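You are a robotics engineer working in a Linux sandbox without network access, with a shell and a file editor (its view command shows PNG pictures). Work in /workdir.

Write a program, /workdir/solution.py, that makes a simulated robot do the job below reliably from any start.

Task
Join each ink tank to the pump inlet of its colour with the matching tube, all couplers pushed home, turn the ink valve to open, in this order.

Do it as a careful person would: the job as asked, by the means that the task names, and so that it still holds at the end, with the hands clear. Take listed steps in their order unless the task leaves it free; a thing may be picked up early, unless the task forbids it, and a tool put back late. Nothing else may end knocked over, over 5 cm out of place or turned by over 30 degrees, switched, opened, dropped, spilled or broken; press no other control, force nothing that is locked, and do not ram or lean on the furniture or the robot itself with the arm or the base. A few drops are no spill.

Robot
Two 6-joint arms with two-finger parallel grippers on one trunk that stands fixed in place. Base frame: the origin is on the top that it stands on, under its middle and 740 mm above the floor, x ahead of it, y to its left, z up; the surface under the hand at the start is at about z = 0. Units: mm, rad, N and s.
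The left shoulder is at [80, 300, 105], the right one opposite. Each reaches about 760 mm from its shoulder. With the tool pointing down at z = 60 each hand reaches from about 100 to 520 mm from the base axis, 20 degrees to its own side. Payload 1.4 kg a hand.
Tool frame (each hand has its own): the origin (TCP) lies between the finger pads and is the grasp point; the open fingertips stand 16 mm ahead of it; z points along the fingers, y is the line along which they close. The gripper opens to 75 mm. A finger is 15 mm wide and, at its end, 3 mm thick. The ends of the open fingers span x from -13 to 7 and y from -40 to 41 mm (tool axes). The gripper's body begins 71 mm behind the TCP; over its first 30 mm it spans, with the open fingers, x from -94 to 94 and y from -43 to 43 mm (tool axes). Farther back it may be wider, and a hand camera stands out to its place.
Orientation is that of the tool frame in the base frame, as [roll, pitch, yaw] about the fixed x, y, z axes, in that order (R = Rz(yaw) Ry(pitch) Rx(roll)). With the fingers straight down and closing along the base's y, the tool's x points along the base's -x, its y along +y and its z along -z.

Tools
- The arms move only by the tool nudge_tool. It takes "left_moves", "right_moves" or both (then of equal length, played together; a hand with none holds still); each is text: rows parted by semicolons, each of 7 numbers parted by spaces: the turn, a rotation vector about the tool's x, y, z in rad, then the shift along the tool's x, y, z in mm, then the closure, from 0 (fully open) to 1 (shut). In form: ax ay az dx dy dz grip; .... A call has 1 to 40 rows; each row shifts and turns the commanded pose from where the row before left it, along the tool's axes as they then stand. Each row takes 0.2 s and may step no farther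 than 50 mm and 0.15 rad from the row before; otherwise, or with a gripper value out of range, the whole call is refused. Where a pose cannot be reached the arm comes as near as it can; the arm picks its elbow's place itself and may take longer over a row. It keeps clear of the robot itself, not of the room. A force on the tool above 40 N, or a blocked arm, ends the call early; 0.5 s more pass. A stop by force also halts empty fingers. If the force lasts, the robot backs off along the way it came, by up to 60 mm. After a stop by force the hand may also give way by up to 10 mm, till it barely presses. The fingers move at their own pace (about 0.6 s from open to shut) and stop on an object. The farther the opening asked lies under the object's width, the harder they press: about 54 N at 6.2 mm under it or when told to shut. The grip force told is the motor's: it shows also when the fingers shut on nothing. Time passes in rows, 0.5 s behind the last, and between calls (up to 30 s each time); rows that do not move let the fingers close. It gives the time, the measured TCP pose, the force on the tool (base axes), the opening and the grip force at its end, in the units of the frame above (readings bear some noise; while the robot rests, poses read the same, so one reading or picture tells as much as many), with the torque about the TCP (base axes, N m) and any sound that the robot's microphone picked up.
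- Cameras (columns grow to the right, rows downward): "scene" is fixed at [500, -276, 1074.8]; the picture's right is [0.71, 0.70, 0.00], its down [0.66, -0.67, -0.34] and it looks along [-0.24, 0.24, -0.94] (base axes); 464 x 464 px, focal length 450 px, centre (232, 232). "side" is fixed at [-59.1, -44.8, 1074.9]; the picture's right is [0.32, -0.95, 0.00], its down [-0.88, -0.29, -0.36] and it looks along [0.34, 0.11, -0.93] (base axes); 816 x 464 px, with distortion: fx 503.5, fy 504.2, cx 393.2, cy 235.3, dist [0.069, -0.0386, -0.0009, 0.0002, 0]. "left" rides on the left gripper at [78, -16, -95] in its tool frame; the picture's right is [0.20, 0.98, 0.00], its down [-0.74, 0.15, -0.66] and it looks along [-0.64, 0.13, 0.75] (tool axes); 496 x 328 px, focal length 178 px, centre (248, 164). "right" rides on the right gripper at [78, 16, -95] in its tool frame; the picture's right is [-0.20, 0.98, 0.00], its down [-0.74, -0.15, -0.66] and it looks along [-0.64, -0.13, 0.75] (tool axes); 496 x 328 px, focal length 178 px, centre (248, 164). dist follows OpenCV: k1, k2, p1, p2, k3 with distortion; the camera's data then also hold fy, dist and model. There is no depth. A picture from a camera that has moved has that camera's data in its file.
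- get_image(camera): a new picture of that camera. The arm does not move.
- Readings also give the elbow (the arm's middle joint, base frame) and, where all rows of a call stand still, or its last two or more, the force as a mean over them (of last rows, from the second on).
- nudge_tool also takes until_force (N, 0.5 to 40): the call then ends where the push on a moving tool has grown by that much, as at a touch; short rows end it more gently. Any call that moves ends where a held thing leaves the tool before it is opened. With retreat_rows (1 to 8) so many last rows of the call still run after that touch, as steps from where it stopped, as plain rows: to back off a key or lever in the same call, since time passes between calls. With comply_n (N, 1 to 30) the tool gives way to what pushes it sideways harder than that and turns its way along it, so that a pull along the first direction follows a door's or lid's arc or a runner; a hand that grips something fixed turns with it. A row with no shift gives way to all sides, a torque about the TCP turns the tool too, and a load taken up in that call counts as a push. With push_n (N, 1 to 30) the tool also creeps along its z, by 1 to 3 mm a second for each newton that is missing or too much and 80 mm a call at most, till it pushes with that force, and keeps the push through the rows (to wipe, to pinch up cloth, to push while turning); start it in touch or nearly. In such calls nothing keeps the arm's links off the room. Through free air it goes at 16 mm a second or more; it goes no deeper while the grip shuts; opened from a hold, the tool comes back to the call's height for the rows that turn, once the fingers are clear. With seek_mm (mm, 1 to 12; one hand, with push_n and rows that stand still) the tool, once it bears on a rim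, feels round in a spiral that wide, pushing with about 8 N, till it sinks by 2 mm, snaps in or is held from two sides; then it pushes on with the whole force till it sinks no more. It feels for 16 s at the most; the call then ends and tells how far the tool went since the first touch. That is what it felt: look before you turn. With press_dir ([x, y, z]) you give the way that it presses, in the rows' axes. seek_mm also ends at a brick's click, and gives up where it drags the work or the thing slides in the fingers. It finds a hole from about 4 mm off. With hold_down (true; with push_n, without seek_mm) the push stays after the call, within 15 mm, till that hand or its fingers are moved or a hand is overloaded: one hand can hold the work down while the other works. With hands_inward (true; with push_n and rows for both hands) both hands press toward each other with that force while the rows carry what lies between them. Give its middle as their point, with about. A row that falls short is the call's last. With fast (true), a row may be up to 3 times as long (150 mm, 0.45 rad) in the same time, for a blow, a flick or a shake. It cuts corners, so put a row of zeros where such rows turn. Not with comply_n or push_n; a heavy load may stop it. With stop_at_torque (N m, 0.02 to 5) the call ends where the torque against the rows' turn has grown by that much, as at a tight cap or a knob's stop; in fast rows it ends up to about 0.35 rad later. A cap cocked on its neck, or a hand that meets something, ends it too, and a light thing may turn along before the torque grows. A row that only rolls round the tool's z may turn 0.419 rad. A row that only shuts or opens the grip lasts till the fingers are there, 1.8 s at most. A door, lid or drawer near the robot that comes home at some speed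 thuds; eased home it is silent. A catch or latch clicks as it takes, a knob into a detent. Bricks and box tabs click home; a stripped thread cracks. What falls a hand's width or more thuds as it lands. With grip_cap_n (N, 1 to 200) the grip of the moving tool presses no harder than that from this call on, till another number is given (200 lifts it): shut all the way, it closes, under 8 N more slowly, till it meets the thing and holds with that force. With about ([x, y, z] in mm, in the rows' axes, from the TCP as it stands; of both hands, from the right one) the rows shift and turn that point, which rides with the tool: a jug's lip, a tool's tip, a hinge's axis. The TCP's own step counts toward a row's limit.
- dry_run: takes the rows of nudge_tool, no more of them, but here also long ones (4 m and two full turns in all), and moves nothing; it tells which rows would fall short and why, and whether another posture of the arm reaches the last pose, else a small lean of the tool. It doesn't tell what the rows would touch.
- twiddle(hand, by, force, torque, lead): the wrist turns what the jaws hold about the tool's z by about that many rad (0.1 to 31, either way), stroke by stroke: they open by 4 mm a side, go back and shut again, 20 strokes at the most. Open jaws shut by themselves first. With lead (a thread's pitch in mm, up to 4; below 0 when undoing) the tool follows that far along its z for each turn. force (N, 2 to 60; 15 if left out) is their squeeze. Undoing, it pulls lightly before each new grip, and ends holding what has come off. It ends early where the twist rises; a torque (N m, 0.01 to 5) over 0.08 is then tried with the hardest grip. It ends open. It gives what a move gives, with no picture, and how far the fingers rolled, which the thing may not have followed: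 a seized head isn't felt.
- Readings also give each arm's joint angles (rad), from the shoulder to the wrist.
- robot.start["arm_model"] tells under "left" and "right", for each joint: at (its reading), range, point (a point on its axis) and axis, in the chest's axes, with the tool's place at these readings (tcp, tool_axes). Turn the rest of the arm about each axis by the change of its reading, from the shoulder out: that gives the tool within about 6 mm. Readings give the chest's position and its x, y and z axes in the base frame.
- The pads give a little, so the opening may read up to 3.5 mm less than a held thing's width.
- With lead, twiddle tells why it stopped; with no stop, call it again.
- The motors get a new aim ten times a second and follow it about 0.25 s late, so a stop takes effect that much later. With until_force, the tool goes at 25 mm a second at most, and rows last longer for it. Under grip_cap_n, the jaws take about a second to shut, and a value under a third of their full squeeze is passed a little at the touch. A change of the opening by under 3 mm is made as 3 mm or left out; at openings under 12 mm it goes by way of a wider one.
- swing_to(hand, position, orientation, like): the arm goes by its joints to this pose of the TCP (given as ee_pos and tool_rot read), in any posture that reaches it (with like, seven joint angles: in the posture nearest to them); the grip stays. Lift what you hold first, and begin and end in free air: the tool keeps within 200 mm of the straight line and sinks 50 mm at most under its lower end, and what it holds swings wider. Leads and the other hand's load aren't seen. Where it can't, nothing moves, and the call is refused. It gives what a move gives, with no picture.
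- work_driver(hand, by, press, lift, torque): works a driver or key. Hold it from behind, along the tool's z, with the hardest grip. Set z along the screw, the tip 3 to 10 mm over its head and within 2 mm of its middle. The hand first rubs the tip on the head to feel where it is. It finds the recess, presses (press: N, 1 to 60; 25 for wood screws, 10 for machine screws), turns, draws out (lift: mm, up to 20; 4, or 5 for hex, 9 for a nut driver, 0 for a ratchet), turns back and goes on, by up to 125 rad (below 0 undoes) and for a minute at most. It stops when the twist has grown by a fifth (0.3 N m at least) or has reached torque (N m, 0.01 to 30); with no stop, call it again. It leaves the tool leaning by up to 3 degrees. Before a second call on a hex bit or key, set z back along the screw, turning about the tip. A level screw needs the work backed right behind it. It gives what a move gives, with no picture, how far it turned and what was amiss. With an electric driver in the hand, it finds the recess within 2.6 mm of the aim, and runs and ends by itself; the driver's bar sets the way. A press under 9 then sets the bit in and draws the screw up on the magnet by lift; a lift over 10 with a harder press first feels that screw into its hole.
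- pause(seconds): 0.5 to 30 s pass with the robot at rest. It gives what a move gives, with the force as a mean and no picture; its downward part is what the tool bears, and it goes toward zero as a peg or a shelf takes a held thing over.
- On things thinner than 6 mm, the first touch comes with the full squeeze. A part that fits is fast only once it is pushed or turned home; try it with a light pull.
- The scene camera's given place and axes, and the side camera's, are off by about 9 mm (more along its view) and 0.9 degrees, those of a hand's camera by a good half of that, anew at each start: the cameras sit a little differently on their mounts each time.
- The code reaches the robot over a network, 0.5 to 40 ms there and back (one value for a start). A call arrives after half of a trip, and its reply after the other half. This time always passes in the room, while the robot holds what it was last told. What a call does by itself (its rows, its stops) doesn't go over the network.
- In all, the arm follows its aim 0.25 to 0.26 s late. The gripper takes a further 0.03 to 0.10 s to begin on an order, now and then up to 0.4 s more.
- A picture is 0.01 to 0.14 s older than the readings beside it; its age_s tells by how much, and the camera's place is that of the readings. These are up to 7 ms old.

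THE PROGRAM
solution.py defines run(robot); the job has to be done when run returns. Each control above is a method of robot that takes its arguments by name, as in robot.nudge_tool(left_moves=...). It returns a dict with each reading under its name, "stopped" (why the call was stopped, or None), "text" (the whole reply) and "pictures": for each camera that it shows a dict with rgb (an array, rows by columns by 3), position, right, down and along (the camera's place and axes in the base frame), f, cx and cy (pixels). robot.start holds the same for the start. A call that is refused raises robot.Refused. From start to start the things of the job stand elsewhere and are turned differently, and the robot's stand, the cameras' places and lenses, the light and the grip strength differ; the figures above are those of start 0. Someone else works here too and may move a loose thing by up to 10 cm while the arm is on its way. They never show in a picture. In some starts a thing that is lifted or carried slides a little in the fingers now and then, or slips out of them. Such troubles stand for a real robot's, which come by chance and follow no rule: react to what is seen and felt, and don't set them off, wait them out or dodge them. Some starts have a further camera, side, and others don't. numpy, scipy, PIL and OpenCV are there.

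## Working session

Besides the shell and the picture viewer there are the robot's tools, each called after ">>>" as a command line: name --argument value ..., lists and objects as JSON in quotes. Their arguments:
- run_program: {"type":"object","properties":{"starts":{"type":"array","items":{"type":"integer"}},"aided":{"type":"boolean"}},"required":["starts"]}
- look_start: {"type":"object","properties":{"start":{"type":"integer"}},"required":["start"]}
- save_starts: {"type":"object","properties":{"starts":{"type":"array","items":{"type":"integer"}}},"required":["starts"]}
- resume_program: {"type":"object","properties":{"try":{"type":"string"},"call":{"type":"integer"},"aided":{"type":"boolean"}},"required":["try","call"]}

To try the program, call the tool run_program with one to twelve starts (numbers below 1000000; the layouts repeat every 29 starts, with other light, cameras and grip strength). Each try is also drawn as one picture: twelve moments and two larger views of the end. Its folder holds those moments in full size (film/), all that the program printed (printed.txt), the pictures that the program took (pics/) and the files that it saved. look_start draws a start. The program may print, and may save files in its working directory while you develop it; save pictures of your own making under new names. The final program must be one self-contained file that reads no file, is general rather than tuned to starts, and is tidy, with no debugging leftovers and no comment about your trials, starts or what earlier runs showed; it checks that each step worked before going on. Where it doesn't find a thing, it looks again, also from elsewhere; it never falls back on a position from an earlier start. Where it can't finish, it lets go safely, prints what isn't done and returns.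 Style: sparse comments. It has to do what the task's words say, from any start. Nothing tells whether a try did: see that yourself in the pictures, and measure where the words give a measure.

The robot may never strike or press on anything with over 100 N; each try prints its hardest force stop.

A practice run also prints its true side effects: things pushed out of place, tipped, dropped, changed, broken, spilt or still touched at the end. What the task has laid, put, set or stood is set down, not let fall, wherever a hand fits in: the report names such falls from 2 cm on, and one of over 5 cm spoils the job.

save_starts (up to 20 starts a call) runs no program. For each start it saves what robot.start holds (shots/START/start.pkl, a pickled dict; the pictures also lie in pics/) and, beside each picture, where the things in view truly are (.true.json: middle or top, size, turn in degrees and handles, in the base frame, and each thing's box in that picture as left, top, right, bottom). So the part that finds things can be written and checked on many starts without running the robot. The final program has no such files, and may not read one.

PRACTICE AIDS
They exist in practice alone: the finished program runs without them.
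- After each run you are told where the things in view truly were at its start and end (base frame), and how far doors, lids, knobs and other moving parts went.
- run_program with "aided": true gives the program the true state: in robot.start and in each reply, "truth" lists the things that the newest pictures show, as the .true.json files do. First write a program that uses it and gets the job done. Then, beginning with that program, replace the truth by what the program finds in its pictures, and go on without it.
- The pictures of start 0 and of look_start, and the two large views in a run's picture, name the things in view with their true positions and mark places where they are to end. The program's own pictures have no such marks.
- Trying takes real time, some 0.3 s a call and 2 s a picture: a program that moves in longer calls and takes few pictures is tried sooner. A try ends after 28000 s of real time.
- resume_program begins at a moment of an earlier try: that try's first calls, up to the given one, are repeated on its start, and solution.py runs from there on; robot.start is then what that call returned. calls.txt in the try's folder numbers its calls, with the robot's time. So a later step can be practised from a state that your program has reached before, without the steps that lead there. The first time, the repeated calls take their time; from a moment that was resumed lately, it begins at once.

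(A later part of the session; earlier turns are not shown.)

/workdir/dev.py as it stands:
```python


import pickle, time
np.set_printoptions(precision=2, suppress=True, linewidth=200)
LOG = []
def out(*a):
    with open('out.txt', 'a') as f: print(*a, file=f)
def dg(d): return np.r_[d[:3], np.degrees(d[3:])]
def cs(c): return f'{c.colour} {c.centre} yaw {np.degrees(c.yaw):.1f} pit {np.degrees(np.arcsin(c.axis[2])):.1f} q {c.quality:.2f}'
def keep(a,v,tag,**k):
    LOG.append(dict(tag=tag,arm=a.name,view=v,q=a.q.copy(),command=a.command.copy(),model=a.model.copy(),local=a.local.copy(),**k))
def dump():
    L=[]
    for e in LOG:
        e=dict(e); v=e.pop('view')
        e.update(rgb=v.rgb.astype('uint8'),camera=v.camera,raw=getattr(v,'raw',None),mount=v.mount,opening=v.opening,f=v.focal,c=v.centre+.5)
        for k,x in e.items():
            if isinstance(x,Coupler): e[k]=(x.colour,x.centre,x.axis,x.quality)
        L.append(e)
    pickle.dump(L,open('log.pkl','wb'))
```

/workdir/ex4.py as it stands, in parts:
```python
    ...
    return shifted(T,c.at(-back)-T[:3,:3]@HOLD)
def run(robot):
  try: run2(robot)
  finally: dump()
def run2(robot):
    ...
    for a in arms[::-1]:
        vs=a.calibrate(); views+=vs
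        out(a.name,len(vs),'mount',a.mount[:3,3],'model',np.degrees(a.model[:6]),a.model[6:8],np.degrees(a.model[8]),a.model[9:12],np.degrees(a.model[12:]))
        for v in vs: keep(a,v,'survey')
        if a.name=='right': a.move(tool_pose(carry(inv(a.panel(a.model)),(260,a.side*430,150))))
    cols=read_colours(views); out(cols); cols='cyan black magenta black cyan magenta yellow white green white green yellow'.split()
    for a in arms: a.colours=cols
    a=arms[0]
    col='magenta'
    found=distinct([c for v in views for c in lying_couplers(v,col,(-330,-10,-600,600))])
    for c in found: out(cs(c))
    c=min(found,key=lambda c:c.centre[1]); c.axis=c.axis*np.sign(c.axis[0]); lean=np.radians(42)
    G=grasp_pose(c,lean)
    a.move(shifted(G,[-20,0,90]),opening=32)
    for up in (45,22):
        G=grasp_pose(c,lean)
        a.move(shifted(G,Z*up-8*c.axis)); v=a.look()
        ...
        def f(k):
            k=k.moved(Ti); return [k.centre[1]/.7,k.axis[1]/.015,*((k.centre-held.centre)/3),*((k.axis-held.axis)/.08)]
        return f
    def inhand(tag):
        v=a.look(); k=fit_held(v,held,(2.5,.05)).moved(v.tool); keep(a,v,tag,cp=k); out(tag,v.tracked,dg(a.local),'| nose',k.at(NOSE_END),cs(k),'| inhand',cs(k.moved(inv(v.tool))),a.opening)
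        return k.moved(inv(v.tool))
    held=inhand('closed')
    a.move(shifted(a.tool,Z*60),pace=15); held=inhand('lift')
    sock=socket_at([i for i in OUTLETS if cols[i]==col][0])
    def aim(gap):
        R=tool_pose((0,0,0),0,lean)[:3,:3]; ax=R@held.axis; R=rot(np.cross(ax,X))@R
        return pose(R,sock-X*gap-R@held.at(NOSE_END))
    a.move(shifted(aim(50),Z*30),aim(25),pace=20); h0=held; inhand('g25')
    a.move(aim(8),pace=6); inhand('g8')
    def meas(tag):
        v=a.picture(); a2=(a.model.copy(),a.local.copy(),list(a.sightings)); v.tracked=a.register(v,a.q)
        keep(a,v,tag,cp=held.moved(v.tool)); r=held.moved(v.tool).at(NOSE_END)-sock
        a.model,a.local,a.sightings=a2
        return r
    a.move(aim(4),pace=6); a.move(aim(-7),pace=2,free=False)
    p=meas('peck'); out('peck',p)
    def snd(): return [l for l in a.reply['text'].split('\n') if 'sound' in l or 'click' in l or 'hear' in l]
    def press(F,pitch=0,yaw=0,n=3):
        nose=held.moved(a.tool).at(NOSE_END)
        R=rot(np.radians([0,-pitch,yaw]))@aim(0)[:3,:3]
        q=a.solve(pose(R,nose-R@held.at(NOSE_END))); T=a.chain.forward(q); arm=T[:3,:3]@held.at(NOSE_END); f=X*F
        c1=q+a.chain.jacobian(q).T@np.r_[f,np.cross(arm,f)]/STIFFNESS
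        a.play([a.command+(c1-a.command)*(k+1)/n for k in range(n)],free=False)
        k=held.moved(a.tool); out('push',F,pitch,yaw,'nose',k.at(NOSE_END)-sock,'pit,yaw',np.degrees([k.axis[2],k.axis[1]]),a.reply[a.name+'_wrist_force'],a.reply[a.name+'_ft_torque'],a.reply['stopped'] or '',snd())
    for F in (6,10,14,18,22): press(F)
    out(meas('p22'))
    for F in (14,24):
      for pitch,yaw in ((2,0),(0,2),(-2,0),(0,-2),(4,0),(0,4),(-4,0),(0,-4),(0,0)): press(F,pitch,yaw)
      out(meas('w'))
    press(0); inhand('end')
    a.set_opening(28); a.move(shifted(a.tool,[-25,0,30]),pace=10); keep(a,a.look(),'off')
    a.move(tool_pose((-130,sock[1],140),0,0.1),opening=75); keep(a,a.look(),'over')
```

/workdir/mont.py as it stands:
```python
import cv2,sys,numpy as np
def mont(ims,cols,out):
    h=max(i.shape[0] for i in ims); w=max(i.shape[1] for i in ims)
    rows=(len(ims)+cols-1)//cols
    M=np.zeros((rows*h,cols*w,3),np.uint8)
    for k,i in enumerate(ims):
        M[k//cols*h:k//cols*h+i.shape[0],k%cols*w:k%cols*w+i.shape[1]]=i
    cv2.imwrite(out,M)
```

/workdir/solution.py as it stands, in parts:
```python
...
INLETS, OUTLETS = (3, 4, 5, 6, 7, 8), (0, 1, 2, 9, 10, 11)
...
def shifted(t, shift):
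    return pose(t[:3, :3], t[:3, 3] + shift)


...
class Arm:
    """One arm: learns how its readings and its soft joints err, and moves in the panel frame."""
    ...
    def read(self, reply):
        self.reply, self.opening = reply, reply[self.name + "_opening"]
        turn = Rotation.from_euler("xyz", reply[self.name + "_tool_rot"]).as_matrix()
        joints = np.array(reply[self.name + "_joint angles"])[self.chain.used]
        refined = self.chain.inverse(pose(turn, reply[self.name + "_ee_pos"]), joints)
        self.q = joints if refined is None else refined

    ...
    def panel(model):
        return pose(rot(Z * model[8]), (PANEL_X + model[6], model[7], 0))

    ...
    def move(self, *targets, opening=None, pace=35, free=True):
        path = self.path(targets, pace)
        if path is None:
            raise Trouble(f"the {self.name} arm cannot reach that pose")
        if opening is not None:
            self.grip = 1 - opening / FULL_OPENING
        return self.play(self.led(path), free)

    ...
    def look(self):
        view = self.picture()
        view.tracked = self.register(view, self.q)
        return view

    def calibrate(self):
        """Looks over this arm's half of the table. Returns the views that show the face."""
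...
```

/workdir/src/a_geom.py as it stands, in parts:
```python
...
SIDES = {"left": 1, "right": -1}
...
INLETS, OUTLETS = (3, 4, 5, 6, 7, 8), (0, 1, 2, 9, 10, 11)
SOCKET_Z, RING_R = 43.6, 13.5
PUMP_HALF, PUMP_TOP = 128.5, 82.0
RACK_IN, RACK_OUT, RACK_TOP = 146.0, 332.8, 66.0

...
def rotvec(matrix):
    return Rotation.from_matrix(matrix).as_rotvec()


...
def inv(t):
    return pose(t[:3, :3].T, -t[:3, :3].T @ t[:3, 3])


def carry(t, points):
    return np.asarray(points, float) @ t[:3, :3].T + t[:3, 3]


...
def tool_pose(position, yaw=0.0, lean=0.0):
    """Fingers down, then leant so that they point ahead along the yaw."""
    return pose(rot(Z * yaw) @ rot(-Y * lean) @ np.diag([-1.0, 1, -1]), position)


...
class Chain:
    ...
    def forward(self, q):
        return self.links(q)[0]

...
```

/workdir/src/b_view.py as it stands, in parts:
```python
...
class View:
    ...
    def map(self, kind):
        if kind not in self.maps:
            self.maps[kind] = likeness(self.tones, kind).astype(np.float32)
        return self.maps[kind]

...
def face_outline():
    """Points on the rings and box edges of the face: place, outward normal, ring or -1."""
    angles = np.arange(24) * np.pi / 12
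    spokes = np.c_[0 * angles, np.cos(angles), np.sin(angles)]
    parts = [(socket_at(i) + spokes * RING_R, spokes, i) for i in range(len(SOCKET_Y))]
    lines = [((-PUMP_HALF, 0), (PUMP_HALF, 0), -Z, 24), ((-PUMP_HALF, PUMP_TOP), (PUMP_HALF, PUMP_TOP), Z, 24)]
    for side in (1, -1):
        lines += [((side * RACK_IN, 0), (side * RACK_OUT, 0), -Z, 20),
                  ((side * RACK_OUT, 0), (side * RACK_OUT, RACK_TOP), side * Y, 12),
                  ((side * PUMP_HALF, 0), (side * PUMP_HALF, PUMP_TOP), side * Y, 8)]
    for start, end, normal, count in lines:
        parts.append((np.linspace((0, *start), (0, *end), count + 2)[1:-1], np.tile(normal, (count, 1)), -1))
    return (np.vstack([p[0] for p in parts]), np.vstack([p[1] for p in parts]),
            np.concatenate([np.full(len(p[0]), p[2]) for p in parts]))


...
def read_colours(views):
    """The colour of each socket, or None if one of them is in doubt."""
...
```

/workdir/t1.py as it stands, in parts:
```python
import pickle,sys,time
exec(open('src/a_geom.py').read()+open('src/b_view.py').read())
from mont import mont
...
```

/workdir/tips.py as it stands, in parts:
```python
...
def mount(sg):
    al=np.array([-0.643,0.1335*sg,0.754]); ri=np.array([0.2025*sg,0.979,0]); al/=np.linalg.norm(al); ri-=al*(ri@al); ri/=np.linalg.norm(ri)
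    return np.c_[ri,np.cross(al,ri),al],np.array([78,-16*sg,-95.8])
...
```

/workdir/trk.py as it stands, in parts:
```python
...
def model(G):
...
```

```bash
cd /workdir; cut -c1-200 runs/015_start8/out.txt | tail -n +13
```

```text
lift True [ 0.15  0.2  -0.58 -0.22 -0.16 -0.08] | nose [-75.9  323.24  62.6 ] magenta [-99.82 315.98  63.11] yaw 16.9 pit -1.2 q 0.78 | inhand magenta [-2.11  0.02 12.5 ] yaw 179.8 pit 42.9 q 0.78 13.
g25 True [-0.05  0.27 -0.14  0.22 -0.29  0.11] | nose [-24.76 180.89  49.4 ] magenta [-49.67 180.84  47.26] yaw 0.1 pit 4.9 q 0.74 | inhand magenta [-2.8   0.09 11.69] yaw 179.8 pit 38.5 q 0.74 13.2
g8 True [-0.21  0.33  0.1   0.27 -0.25  0.01] | nose [ -6.75 178.92  47.16] magenta [-31.74 178.93  46.4 ] yaw -0.0 pit 1.7 q 0.81 | inhand magenta [-2.37  0.17 12.43] yaw 179.8 pit 41.7 q 0.81 13.2
peck [ 0.04 -2.35 -0.84]
push 6 0 0 nose [ 0.94 -2.93  0.54] pit,yaw [-0.24 -0.4 ] [-6.7, -0.4, 0.0] [0.01, 0.05, -0.02]  []
push 10 0 0 nose [ 1.75 -3.19  0.8 ] pit,yaw [-0.01 -0.16] [-10.8, -0.5, -1.3] [0.0, 0.13, 0.0]  []
push 14 0 0 nose [ 2.46 -3.22  1.14] pit,yaw [ 0.04 -0.03] [-13.1, 0.6, -0.9] [-0.04, 0.11, 0.01]  []
push 18 0 0 nose [ 3.17 -3.29  1.73] pit,yaw [0.26 0.02] [-17.9, 0.0, -0.7] [-0.05, 0.22, 0.0]  []
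push 22 0 0 nose [ 3.88 -3.09  2.01] pit,yaw [ 0.38 -0.02] [-22.1, 0.5, -3.5] [-0.05, 0.19, -0.02]  []
[ 0.08 -2.44 -0.2 ]
push 14 2 0 nose [ 2.44 -3.3   1.08] pit,yaw [ 0.74 -0.43] [-12.2, -0.1, 0.8] [0.04, 0.17, -0.07]  []
push 14 0 2 nose [ 2.37 -3.27  1.29] pit,yaw [-0.07  1.56] [-14.4, 1.8, -1.9] [-0.12, 0.15, -0.02]  []
push 14 -2 0 nose [ 2.64 -3.08  1.23] pit,yaw [-0.91  0.21] [-13.2, -1.5, -0.9] [0.04, 0.1, 0.02]  []
push 14 0 -2 nose [ 2.7  -3.17  1.48] pit,yaw [-0.05 -1.87] [-12.6, -1.2, -1.8] [0.01, 0.13, 0.01]  []
push 14 4 0 nose [ 2.08 -3.14  1.3 ] pit,yaw [ 2.97 -0.48] [-14.1, 1.0, 0.1] [-0.06, 0.14, -0.06]  []
push 14 0 4 nose [ 2.34 -3.33  1.1 ] pit,yaw [0.18 3.6 ] [-13.4, 3.1, -3.2] [-0.05, 0.12, -0.02]  []
push 14 -4 0 nose [ 2.98 -3.44  0.98] pit,yaw [-3.31  0.25] [-14.9, 2.6, -1.7] [-0.06, 0.12, -0.02]  []
push 14 0 -4 nose [ 2.73 -3.42  1.25] pit,yaw [-0.55 -3.72] [-14.0, -0.7, 1.3] [0.01, 0.09, -0.07]  []
push 14 0 0 nose [ 2.36 -3.21  1.39] pit,yaw [-0.13 -0.7 ] [-14.0, 1.3, -0.9] [-0.04, 0.16, -0.03]  []
[ 0.1  -2.44 -0.18]
push 24 2 0 nose [ 4.16 -3.16  2.41] pit,yaw [1.7  0.11] [-21.9, 0.0, 0.5] [0.01, 0.25, -0.06]  []
push 24 0 2 nose [ 4.18 -3.21  2.01] pit,yaw [0.64 1.37] [-26.0, 2.6, -2.5] [-0.04, 0.15, -0.01]  []
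push 24 -2 0 nose [ 4.66 -3.41  2.42] pit,yaw [-0.79  0.12] [-26.6, 0.9, -1.8] [-0.03, 0.13, 0.0]  []
push 24 0 -2 nose [-9.53  2.35 -6.9 ] pit,yaw [-3.9  -2.72] [0.4, 0.2, -0.5] [0.02, 0.08, -0.03] stopped in row 3 (left hand): the arm was blocked; the commanded pose is now the measured one []
push 24 4 0 nose [ 9.16 -0.09  2.68] pit,yaw [8.18 1.6 ] [-20.5, 0.9, -0.5] [-0.03, 0.31, 0.0]  []
push 24 0 4 nose [15.23 -0.3   2.47] pit,yaw [3.01 3.98] [-26.5, 3.0, -3.1] [-0.02, 0.25, -0.06]  ['heard: snap']
push 24 -4 0 nose [9.94 0.44 0.17] pit,yaw [1.   2.48] [-0.1, 0.0, -2.0] [0.08, 0.08, -0.09] stopped in row 3 (left hand): the force on the tool passed its limit at 44 N (the readings are from after t
push 24 0 -4 nose [15.34 -0.61  2.53] pit,yaw [ 2.46 -1.63] [-27.2, -4.4, 0.1] [0.05, -0.43, 0.29]  []
push 24 0 0 nose [15.69 -0.64  2.12] pit,yaw [1.97 0.16] [-31.2, 1.4, -3.0] [0.24, -1.1, 0.29]  []
[15.69 -0.64  2.12]
push 0 0 0 nose [10.03 -0.3  -0.61] pit,yaw [0.42 0.12] [-8.0, 2.9, -0.2] [-0.27, -1.21, -0.16]  []
end True [-0.35  0.55  0.63  0.35 -0.29 -0.02] | nose [  9.34 179.98  43.94] magenta [-15.65 179.93  43.43] yaw 0.1 pit 1.2 q 0.83 | inhand magenta [-1.83 -0.02 12.05] yaw 179.8 pit 42.2 q 0.83 13.2
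```

```bash
cd /workdir; python3 - <<'E'
s=open('ex4.py').read()
i=s.index("    a.move(aim(4),pace=6); a.move(aim(-7)")
j=s.index("    def snd()")
s=s[:i]+'''    off=np.zeros(3)
    for t in range(6):
        a.move(shifted(aim(3),off),pace=6); a.move(shifted(aim(-6),off),pace=2,free=False)
        p=meas('peck'); out('peck',p)
        if p[0]>.7: break
        off-=p*[0,.6,.6]; a.move(shifted(aim(6),p*[0,1,1]),pace=4)
'''+s[j:]
i=s.index("    for F in (6,10,14,18,22)"); j=s.index("    press(0); inhand")
s=s[:i]+'''    for F,pitch,yaw in [(F,0,0) for F in (6,9,12,15,18,21)]+[(21,p,y) for p,y in ((2,0),(0,2),(-2,0),(0,-2),(4,0),(0,4),(-4,0),(0,-4),(0,0))]:
        press(F,pitch,yaw); out('       seen',meas('p'))
        if snd(): break
'''+s[j:]
s=s.replace("col='magenta'","col=COL").replace("def run(robot)","COL='cyan'\ndef run(robot)").replace("[i for i in OUTLETS if","[i for i in INLETS if")
open('ex4.py','w').write(s)
E
cat src/*.py dev.py ex4.py > solution.py
```

```text
(no output)
```

>>> run_program --starts '[8,16]'

```text
start 8: the program crashed; ended at 68 s after 79 calls; force stops 0; side effects: none; picture: runs/016_start8/film.png
truly, at the start (base frame, mm): magenta ink tube middle [229.0, 211.0, 3.0]; magenta coupler middle [317.0, 270.0, 8.0], turned -74.0 degrees; magenta coupler middle [335.0, 208.0, 8.0], turned -74.0 degrees; cyan ink tube middle [260.0, 74.0, 3.0]; cyan coupler middle [364.0, 93.0, 8.0], turned -97.0 degrees; cyan coupler middle [356.0, 29.0, 8.0], turned -97.0 degrees; white ink tube middle [253.0, -25.0, 3.0]; white coupler middle [359.0, -30.0, 8.0], turned -110.0 degrees; white coupler middle [337.0, -90.0, 8.0], turned -110.0 degrees; black ink tube middle [294.0, -158.0, 3.0]; black coupler middle [400.0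, -167.0, 8.0], turned -112.0 degrees; black coupler middle [376.0, -226.0, 8.0], turned -112.0 degrees; yellow ink tube middle [196.0, -169.0, 5.0]; yellow coupler middle [301.0, -181.0, 8.0], turned -113.0 degrees; yellow coupler middle [276.0, -239.0, 7.0], turned -114.0 degrees; green ink tube middle [237.0, -377.0, 3.0]
truly, at the end (base frame, mm): magenta ink tube middle [229.0, 211.0, 3.0]; magenta coupler middle [317.0, 270.0, 8.0], turned -74.0 degrees; magenta coupler middle [335.0, 208.0, 8.0], turned -74.0 degrees; cyan ink tube middle [305.0, -11.0, 18.0]; cyan coupler middle [366.0, 93.0, 8.0], turned -54.0 degrees; cyan coupler middle [422.0, -50.0, 45.0], turned -90.0 degrees; white ink tube middle [253.0, -25.0, 3.0]; white coupler middle [359.0, -30.0, 8.0], turned -111.0 degrees; white coupler middle [337.0, -90.0, 8.0], turned -110.0 degrees; black ink tube middle [294.0, -158.0, 3.0]; black coupler middle [400.0, -167.0, 8.0], turned -112.0 degrees; black coupler middle [376.0, -226.0, 8.0], turned -112.0 degrees; yellow ink tube middle [196.0, -169.0, 5.0]; yellow coupler middle [301.0, -181.0, 8.0], turned -113.0 degrees; yellow coupler middle [276.0, -239.0, 7.0], turned -114.0 degrees; green ink tube middle [237.0, -377.0, 3.0]
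Traceback (most recent call last):
  File "solution.py", line 838, in run
    try: run2(robot)
         ~~~~^^^^^^^
  File "solution.py", line 905, in run2
    a.move(tool_pose((-130,sock[1],140),0,0.1),opening=75); keep(a,a.look(),'over')
    ~~~~~~^^^^^^^^^^^^^^^^^^^^^^^^^^^^^^^^^^^^^^^^^^^^^^^^
  File "solution.py", line 746, in move
    raise Trouble(f"the {self.name} arm cannot reach that pose")
<run_path>.Trouble: the left arm cannot reach that pose

start 16: the program crashed; ended at 66 s after 78 calls; force stops 1, the hardest at 40 N; side effects: none; picture: runs/016_start16/film.png
truly, at the start (base frame, mm): magenta ink tube middle [142.0, 104.0, 3.0]; magenta coupler middle [239.0, 146.0, 8.0], turned -84.0 degrees; magenta coupler middle [246.0, 83.0, 8.0], turned -84.0 degrees; cyan ink tube middle [161.0, -50.0, 3.0]; cyan coupler middle [245.0, 14.0, 8.0], turned -70.0 degrees; cyan coupler middle [267.0, -46.0, 8.0], turned -70.0 degrees; white ink tube middle [294.0, -17.0, 5.0]; white coupler middle [402.0, 13.0, 8.0], turned -115.0 degrees; white coupler middle [374.0, -45.0, 7.0], turned -115.0 degrees; black ink tube middle [225.0, -155.0, 3.0]; black coupler middle [331.0, -149.0, 8.0], turned -104.0 degrees; black coupler middle [315.0, -211.0, 8.0], turned -104.0 degrees; yellow ink tube middle [264.0, -287.0, 3.0]; yellow coupler middle [369.0, -270.0, 8.0], turned -98.0 degrees; yellow coupler middle [359.0, -333.0, 8.0], turned -98.0 degrees; green ink tube middle [273.0, -420.0, 3.0]
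truly, at the end (base frame, mm): magenta ink tube middle [142.0, 104.0, 3.0]; magenta coupler middle [239.0, 146.0, 8.0], turned -84.0 degrees; magenta coupler middle [246.0, 83.0, 8.0], turned -84.0 degrees; cyan ink tube middle [259.0, -80.0, 6.0]; cyan coupler middle [252.0, 31.0, 8.0], turned -16.0 degrees; cyan coupler middle [350.0, -11.0, 8.0], turned -41.0 degrees; white ink tube middle [354.0, -31.0, 7.0]; white coupler middle [417.0, 27.0, 8.0], turned -133.0 degrees; white coupler middle [415.0, -131.0, 7.0], turned 56.0 degrees; black ink tube middle [225.0, -155.0, 3.0]; black coupler middle [331.0, -149.0, 8.0], turned -104.0 degrees; black coupler middle [315.0, -211.0, 8.0], turned -104.0 degrees; yellow ink tube middle [264.0, -287.0, 3.0]; yellow coupler middle [369.0, -270.0, 8.0], turned -98.0 degrees; yellow coupler middle [359.0, -333.0, 8.0], turned -98.0 degrees; green ink tube middle [273.0, -420.0, 3.0]
Traceback (most recent call last):
  File "solution.py", line 838, in run
    try: run2(robot)
         ~~~~^^^^^^^
  File "solution.py", line 905, in run2
    a.move(tool_pose((-130,sock[1],140),0,0.1),opening=75); keep(a,a.look(),'over')
    ~~~~~~^^^^^^^^^^^^^^^^^^^^^^^^^^^^^^^^^^^^^^^^^^^^^^^^
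  File "solution.py", line 746, in move
    raise Trouble(f"the {self.name} arm cannot reach that pose")
<run_path>.Trouble: the left arm cannot reach that pose
```

```bash
cd /workdir; for d in runs/016_*; do cut -c1-170 $d/out.txt | tail -n +13; done
```

```text
lift True [-0.72 -0.86 -0.82 -0.04  0.05  0.  ] | nose [-142.31   71.82   58.54] cyan [-165.69   62.98   58.07] yaw 20.7 pit 1.1 q 0.33 | inhand cyan [ 0.92 -0.61 19.24] 
g25 True [-0.61 -0.96  0.2   0.16 -0.2  -0.24] | nose [-22.35  58.62  44.07] cyan [-47.35  58.53  43.86] yaw 0.2 pit 0.5 q 0.18 | inhand cyan [ 0.38 -0.8  20.1 ] yaw 179.
g8 True [-0.62 -0.99  0.72  0.17 -0.15 -0.17] | nose [-8.77 58.43 40.31] cyan [-33.77  58.31  40.25] yaw 0.3 pit 0.1 q 0.15 | inhand cyan [ 2.98 -1.08 20.72] yaw 179.8 pi
peck [ 1.45  1.76 -3.54]
push 6 0 0 nose [13.74 -6.35 -0.07] pit,yaw [1.71 0.96] [-2.5, -2.3, 0.6] [0.02, 0.04, -0.07]  []
       seen [12.27 -7.92 -0.97]
push 9 0 0 nose [21.05 -7.5   4.25] pit,yaw [1.75 1.3 ] [-9.7, 1.4, -1.8] [-0.05, 0.06, 0.02]  []
       seen [18.55 -9.67  3.36]
push 12 0 0 nose [22.87 -6.63  3.93] pit,yaw [0.78 0.97] [-15.1, 1.6, 0.4] [0.0, 0.01, 0.07]  []
       seen [18.9  -9.84  2.81]
push 15 0 0 nose [23.83 -6.18  4.63] pit,yaw [0.66 0.94] [-17.9, 1.1, 0.6] [0.0, 0.14, 0.08]  []
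       seen [19.09 -9.87  2.82]
push 18 0 0 nose [24.99 -5.4   4.64] pit,yaw [0.54 0.95] [-20.5, 1.4, -1.4] [-0.01, 0.1, 0.11]  []
       seen [ 19.29 -10.05   2.79]
push 21 0 0 nose [26.4  -4.67  5.09] pit,yaw [0.66 1.04] [-22.9, 0.8, 0.6] [-0.02, 0.17, 0.11]  []
       seen [ 19.63 -10.12   2.74]
push 21 2 0 nose [26.32 -4.78  5.22] pit,yaw [0.7  0.87] [-20.4, -1.9, 3.1] [0.03, 0.22, 0.08]  []
       seen [ 19.64 -10.24   2.71]
push 21 0 2 nose [26.77 -5.1   4.8 ] pit,yaw [0.11 2.46] [-23.9, 2.7, -1.3] [-0.04, 0.2, 0.1]  []
       seen [ 20.24 -10.13   2.85]
push 21 -2 0 nose [27.44 -5.11  4.38] pit,yaw [-0.96  1.14] [-23.7, 0.7, 1.5] [0.04, 0.16, 0.12]  []
       seen [ 20.13 -10.56   2.31]
push 21 0 -2 nose [27.04 -5.72  5.3 ] pit,yaw [-0.1 -1. ] [-20.8, -3.7, 2.8] [0.07, 0.16, 0.15]  []
       seen [ 20.05 -11.3    2.61]
push 21 4 0 nose [26.85 -5.67  6.12] pit,yaw [2.4  0.13] [-21.2, -1.3, 4.5] [0.01, 0.24, 0.04]  []
       seen [ 20.53 -10.98   3.59]
push 21 0 4 nose [27.05 -4.27  5.04] pit,yaw [-0.25  4.63] [-21.7, 2.6, -0.9] [-0.06, 0.17, 0.07]  []
       seen [20.48 -9.34  2.69]
push 21 -4 0 nose [27.01 -5.14  3.91] pit,yaw [-2.76  1.16] [-25.9, 0.5, 0.5] [-0.14, -0.28, 0.14]  []
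       seen [ 19.54 -10.39   1.69]
push 21 0 -4 nose [27.13 -6.61  5.32] pit,yaw [-0.17 -2.73] [-22.3, -3.4, 3.7] [0.05, 0.22, 0.11]  []
       seen [ 20.   -11.99   2.61]
push 21 0 0 nose [26.79 -5.89  4.9 ] pit,yaw [-0.69  0.02] [-22.8, 2.1, -0.6] [-0.09, 0.23, 0.07]  []
       seen [ 20.24 -11.14   2.57]
push 0 0 0 nose [ 19.56 -10.02   2.19] pit,yaw [-1.92 -0.93] [-3.5, 0.6, 0.2] [0.0, 0.06, -0.01]  []
end True [-0.83 -0.98  0.46  0.21  0.12 -0.18] | nose [17.65 50.69 46.36] cyan [-7.32 51.17 47.44] yaw -1.1 pit -2.5 q 0.18 | inhand cyan [ 1.41  0.41 17.63] yaw -179.9 p
lift True [ 0.11  0.25 -0.58  0.09 -0.14  0.1 ] | nose [-57.93 136.8   61.6 ] cyan [-82.8  139.35  61.52] yaw -5.9 pit 0.2 q 0.86 | inhand cyan [-1.17 -0.31 10.3 ] yaw 17
g25 True [-0.07 -0.08 -0.25  0.07 -0.12  0.09] | nose [-25.92  60.77  49.95] cyan [-50.79  60.65  47.38] yaw 0.3 pit 5.9 q 0.82 | inhand cyan [-1.82 -0.3   8.53] yaw 179.
g8 True [-0.19 -0.17 -0.09  0.06 -0.03 -0.04] | nose [-9.26 59.04 48.69] cyan [-34.24  58.96  47.82] yaw 0.2 pit 2.0 q 0.71 | inhand cyan [-0.71 -0.61  8.94] yaw 179.8 pi
peck [-1.74 -4.26  1.36]
peck [-1.68  1.03 -2.59]
peck [-1.74  2.46  1.26]
peck [-1.76 -0.43  3.02]
peck [-0.08 -0.48  0.95]
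peck [-0.2  -0.47  0.99]
push 6 0 0 nose [ 0.23 -0.43  1.25] pit,yaw [0.84 0.79] [-4.6, 0.3, -3.6] [0.02, 0.11, -0.03]  []
       seen [-1.04 -0.4   1.16]
push 9 0 0 nose [ 5.09 -0.45  1.55] pit,yaw [1.07 0.83] [-7.3, -0.8, -3.9] [0.03, 0.17, 0.0]  []
       seen [ 2.77 -0.45  1.07]
push 12 0 0 nose [ 7.21 -0.65  1.74] pit,yaw [1.09 0.73] [-12.2, 1.9, -3.9] [-0.01, 0.14, 0.03]  []
       seen [ 4.25 -0.47  1.05]
push 15 0 0 nose [ 8.72 -0.35  1.99] pit,yaw [0.94 0.64] [-15.6, 1.9, -2.5] [-0.02, 0.11, -0.03]  []
       seen [ 5.12 -0.4   1.04]
push 18 0 0 nose [13.7  -0.11  2.18] pit,yaw [1.09 0.84] [-18.2, 1.3, -2.3] [-0.03, 0.09, 0.01]  ['heard: snap']
       seen [ 9.39 -0.4   0.96]
push 0 0 0 nose [ 9.39 -0.49  0.89] pit,yaw [-0.22 -0.18] [-0.6, 1.2, -2.2] [-0.05, -0.04, 0.02]  []
end True [-0.26 -0.04 -0.03  0.13 -0.01 -0.05] | nose [ 8.71 59.59 44.09] cyan [-16.28  59.68  44.57] yaw -0.2 pit -1.1 q 0.86 | inhand cyan [-0.75 -0.34  9.96] yaw 179.8
```

```bash
cd /workdir; cut -c1-200 runs/016_start16/out.txt | head -12; python3 show.py 016_start16 "[7,10,12,13,14,15,16,17,18]" "(60,20,430,240)" 1
```

```text
right 6 mount [ 74.39  14.51 -89.44] model [ 0.03  0.17  0.07 -1.61  0.88 -0.83] [   9.09 -113.68] -0.29753360926269706 [ 0.45  0.09 -0.27] [ 0.06 -0.07 -0.03]
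left 6 mount [ 75.85 -13.27 -98.66] model [ 0.01  0.13  0.94  0.83  1.57 -0.12] [  -0.78 -105.19] 0.6442023646777063 [ 0.48 -0.16  0.  ] [-0.19 -0.61  0.03]
['cyan', 'black', 'magenta', 'black', 'cyan', 'magenta', 'yellow', 'white', 'green', 'white', 'green', 'yellow']
cyan [-169.76   62.79    7.51] yaw 19.4 pit 0.3 q 0.87
cyan [-191.45  123.38    7.16] yaw 19.3 pit 0.2 q 0.74
pre 45 True [-0.1  -0.64 -1.15  0.02  0.24  0.15] cyan [-171.     62.48    7.42] yaw 21.1 pit -0.9 q 0.69
pre 22 True [ 1.21  0.65 -1.12  0.02  0.25  0.2 ] cyan [-169.85   63.48    7.21] yaw 20.8 pit -0.7 q 0.75
at [ 0.52 -1.7  -0.31 -0.38 -0.06  0.22] [-176.72   58.97   14.63] [-2.65  2.93 10.96 -3.72  5.62 -9.06]
True [-0.25 -0.71 -0.66 -0.04  0.12 -0.06]
closed 3.1 54.8 [-0.51 -3.78  8.89 -0.45 -1.26 -0.45]
guess cyan [ 4.21  3.68 18.73] yaw 179.3 pit 43.7 q 0.00
closed True [-0.23 -0.69 -0.51  0.01  0.03 -0.03] | nose [-144.71   69.5    11.27] cyan [-168.13   60.79   12.09] yaw 20.4 pit -1.9 q 0.35 | inhand cyan [ 0.29  0.68 15.63] yaw 180.0 pit 45.1 q 0.35 3
```

View /workdir/v/a.png

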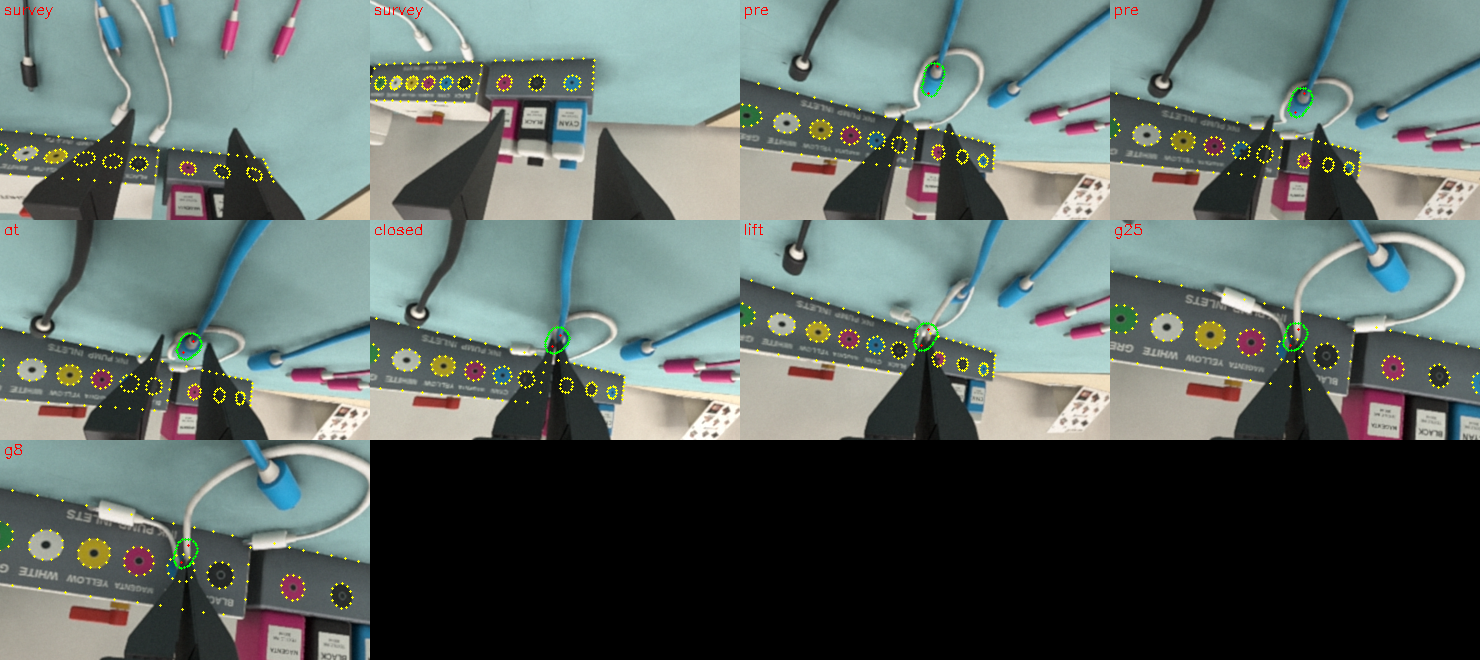

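```bash
cd /workdir; python3 - <<'E'
s=open('src/a_geom.py').read()
s=s.replace("SOCKET_Z, RING_R = 43.6, 13.5","SOCKET_Z, RING_R, FOOT = 44.8, 13.5, 1.2").replace("128.5, 82.0","128.5, 83.2").replace("332.8, 66.0","332.8, 67.2")
open('src/a_geom.py','w').write(s)
s=open('src/b_view.py').read()
s=s.replace("((-PUMP_HALF, 0), (PUMP_HALF, 0), -Z, 24)","((-PUMP_HALF, FOOT), (PUMP_HALF, FOOT), -Z, 24)").replace("((side * RACK_IN, 0), (side * RACK_OUT, 0), -Z, 20)","((side * RACK_IN, FOOT), (side * RACK_OUT, FOOT), -Z, 20)")
open('src/b_view.py','w').write(s)
E
cat > ex5.py <<'E'
def run(robot):
  try: run2(robot)
  finally: dump()
def run2(robot):
    pickle.dump(robot.start['truth'],open('truth.pkl','wb'))
    arms=[Arm(robot,n) for n in SIDES]; views=[]
    for a in arms[::-1]:
        m0=a.mount.copy(); vs=a.calibrate(); views+=vs
        out(a.name,len(vs),'mount',(a.mount-m0)[:3,3],'model',np.degrees(a.model[:6]),a.model[6:8],np.degrees(a.model[8]).round(2),a.model[9:12],np.degrees(a.model[12:]))
        for v in vs: keep(a,v,'survey')
        a.move(tool_pose((-100,a.side*30,170),0,.5),tool_pose((10,a.side*30,190),0,.45)); keep(a,a.look(),'valve')
        a.move(tool_pose((-120,a.side*100,170),0,.5),tool_pose(carry(inv(a.panel(a.model)),(260,a.side*430,150)),0,.2))
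    out(read_colours(views))
    T=inv(a.chain.forward(a.command))@tool_pose((165,200,30),0,.73)
    r=robot.dry_run(left_moves=' '.join(map(str,[*rotvec(T[:3,:3]),*T[:3,3],0]))); out({k:v for k,v in r.items() if k!='truth'})
E
cat src/*.py dev.py ex5.py > solution.py
```

```text
(no output)
```

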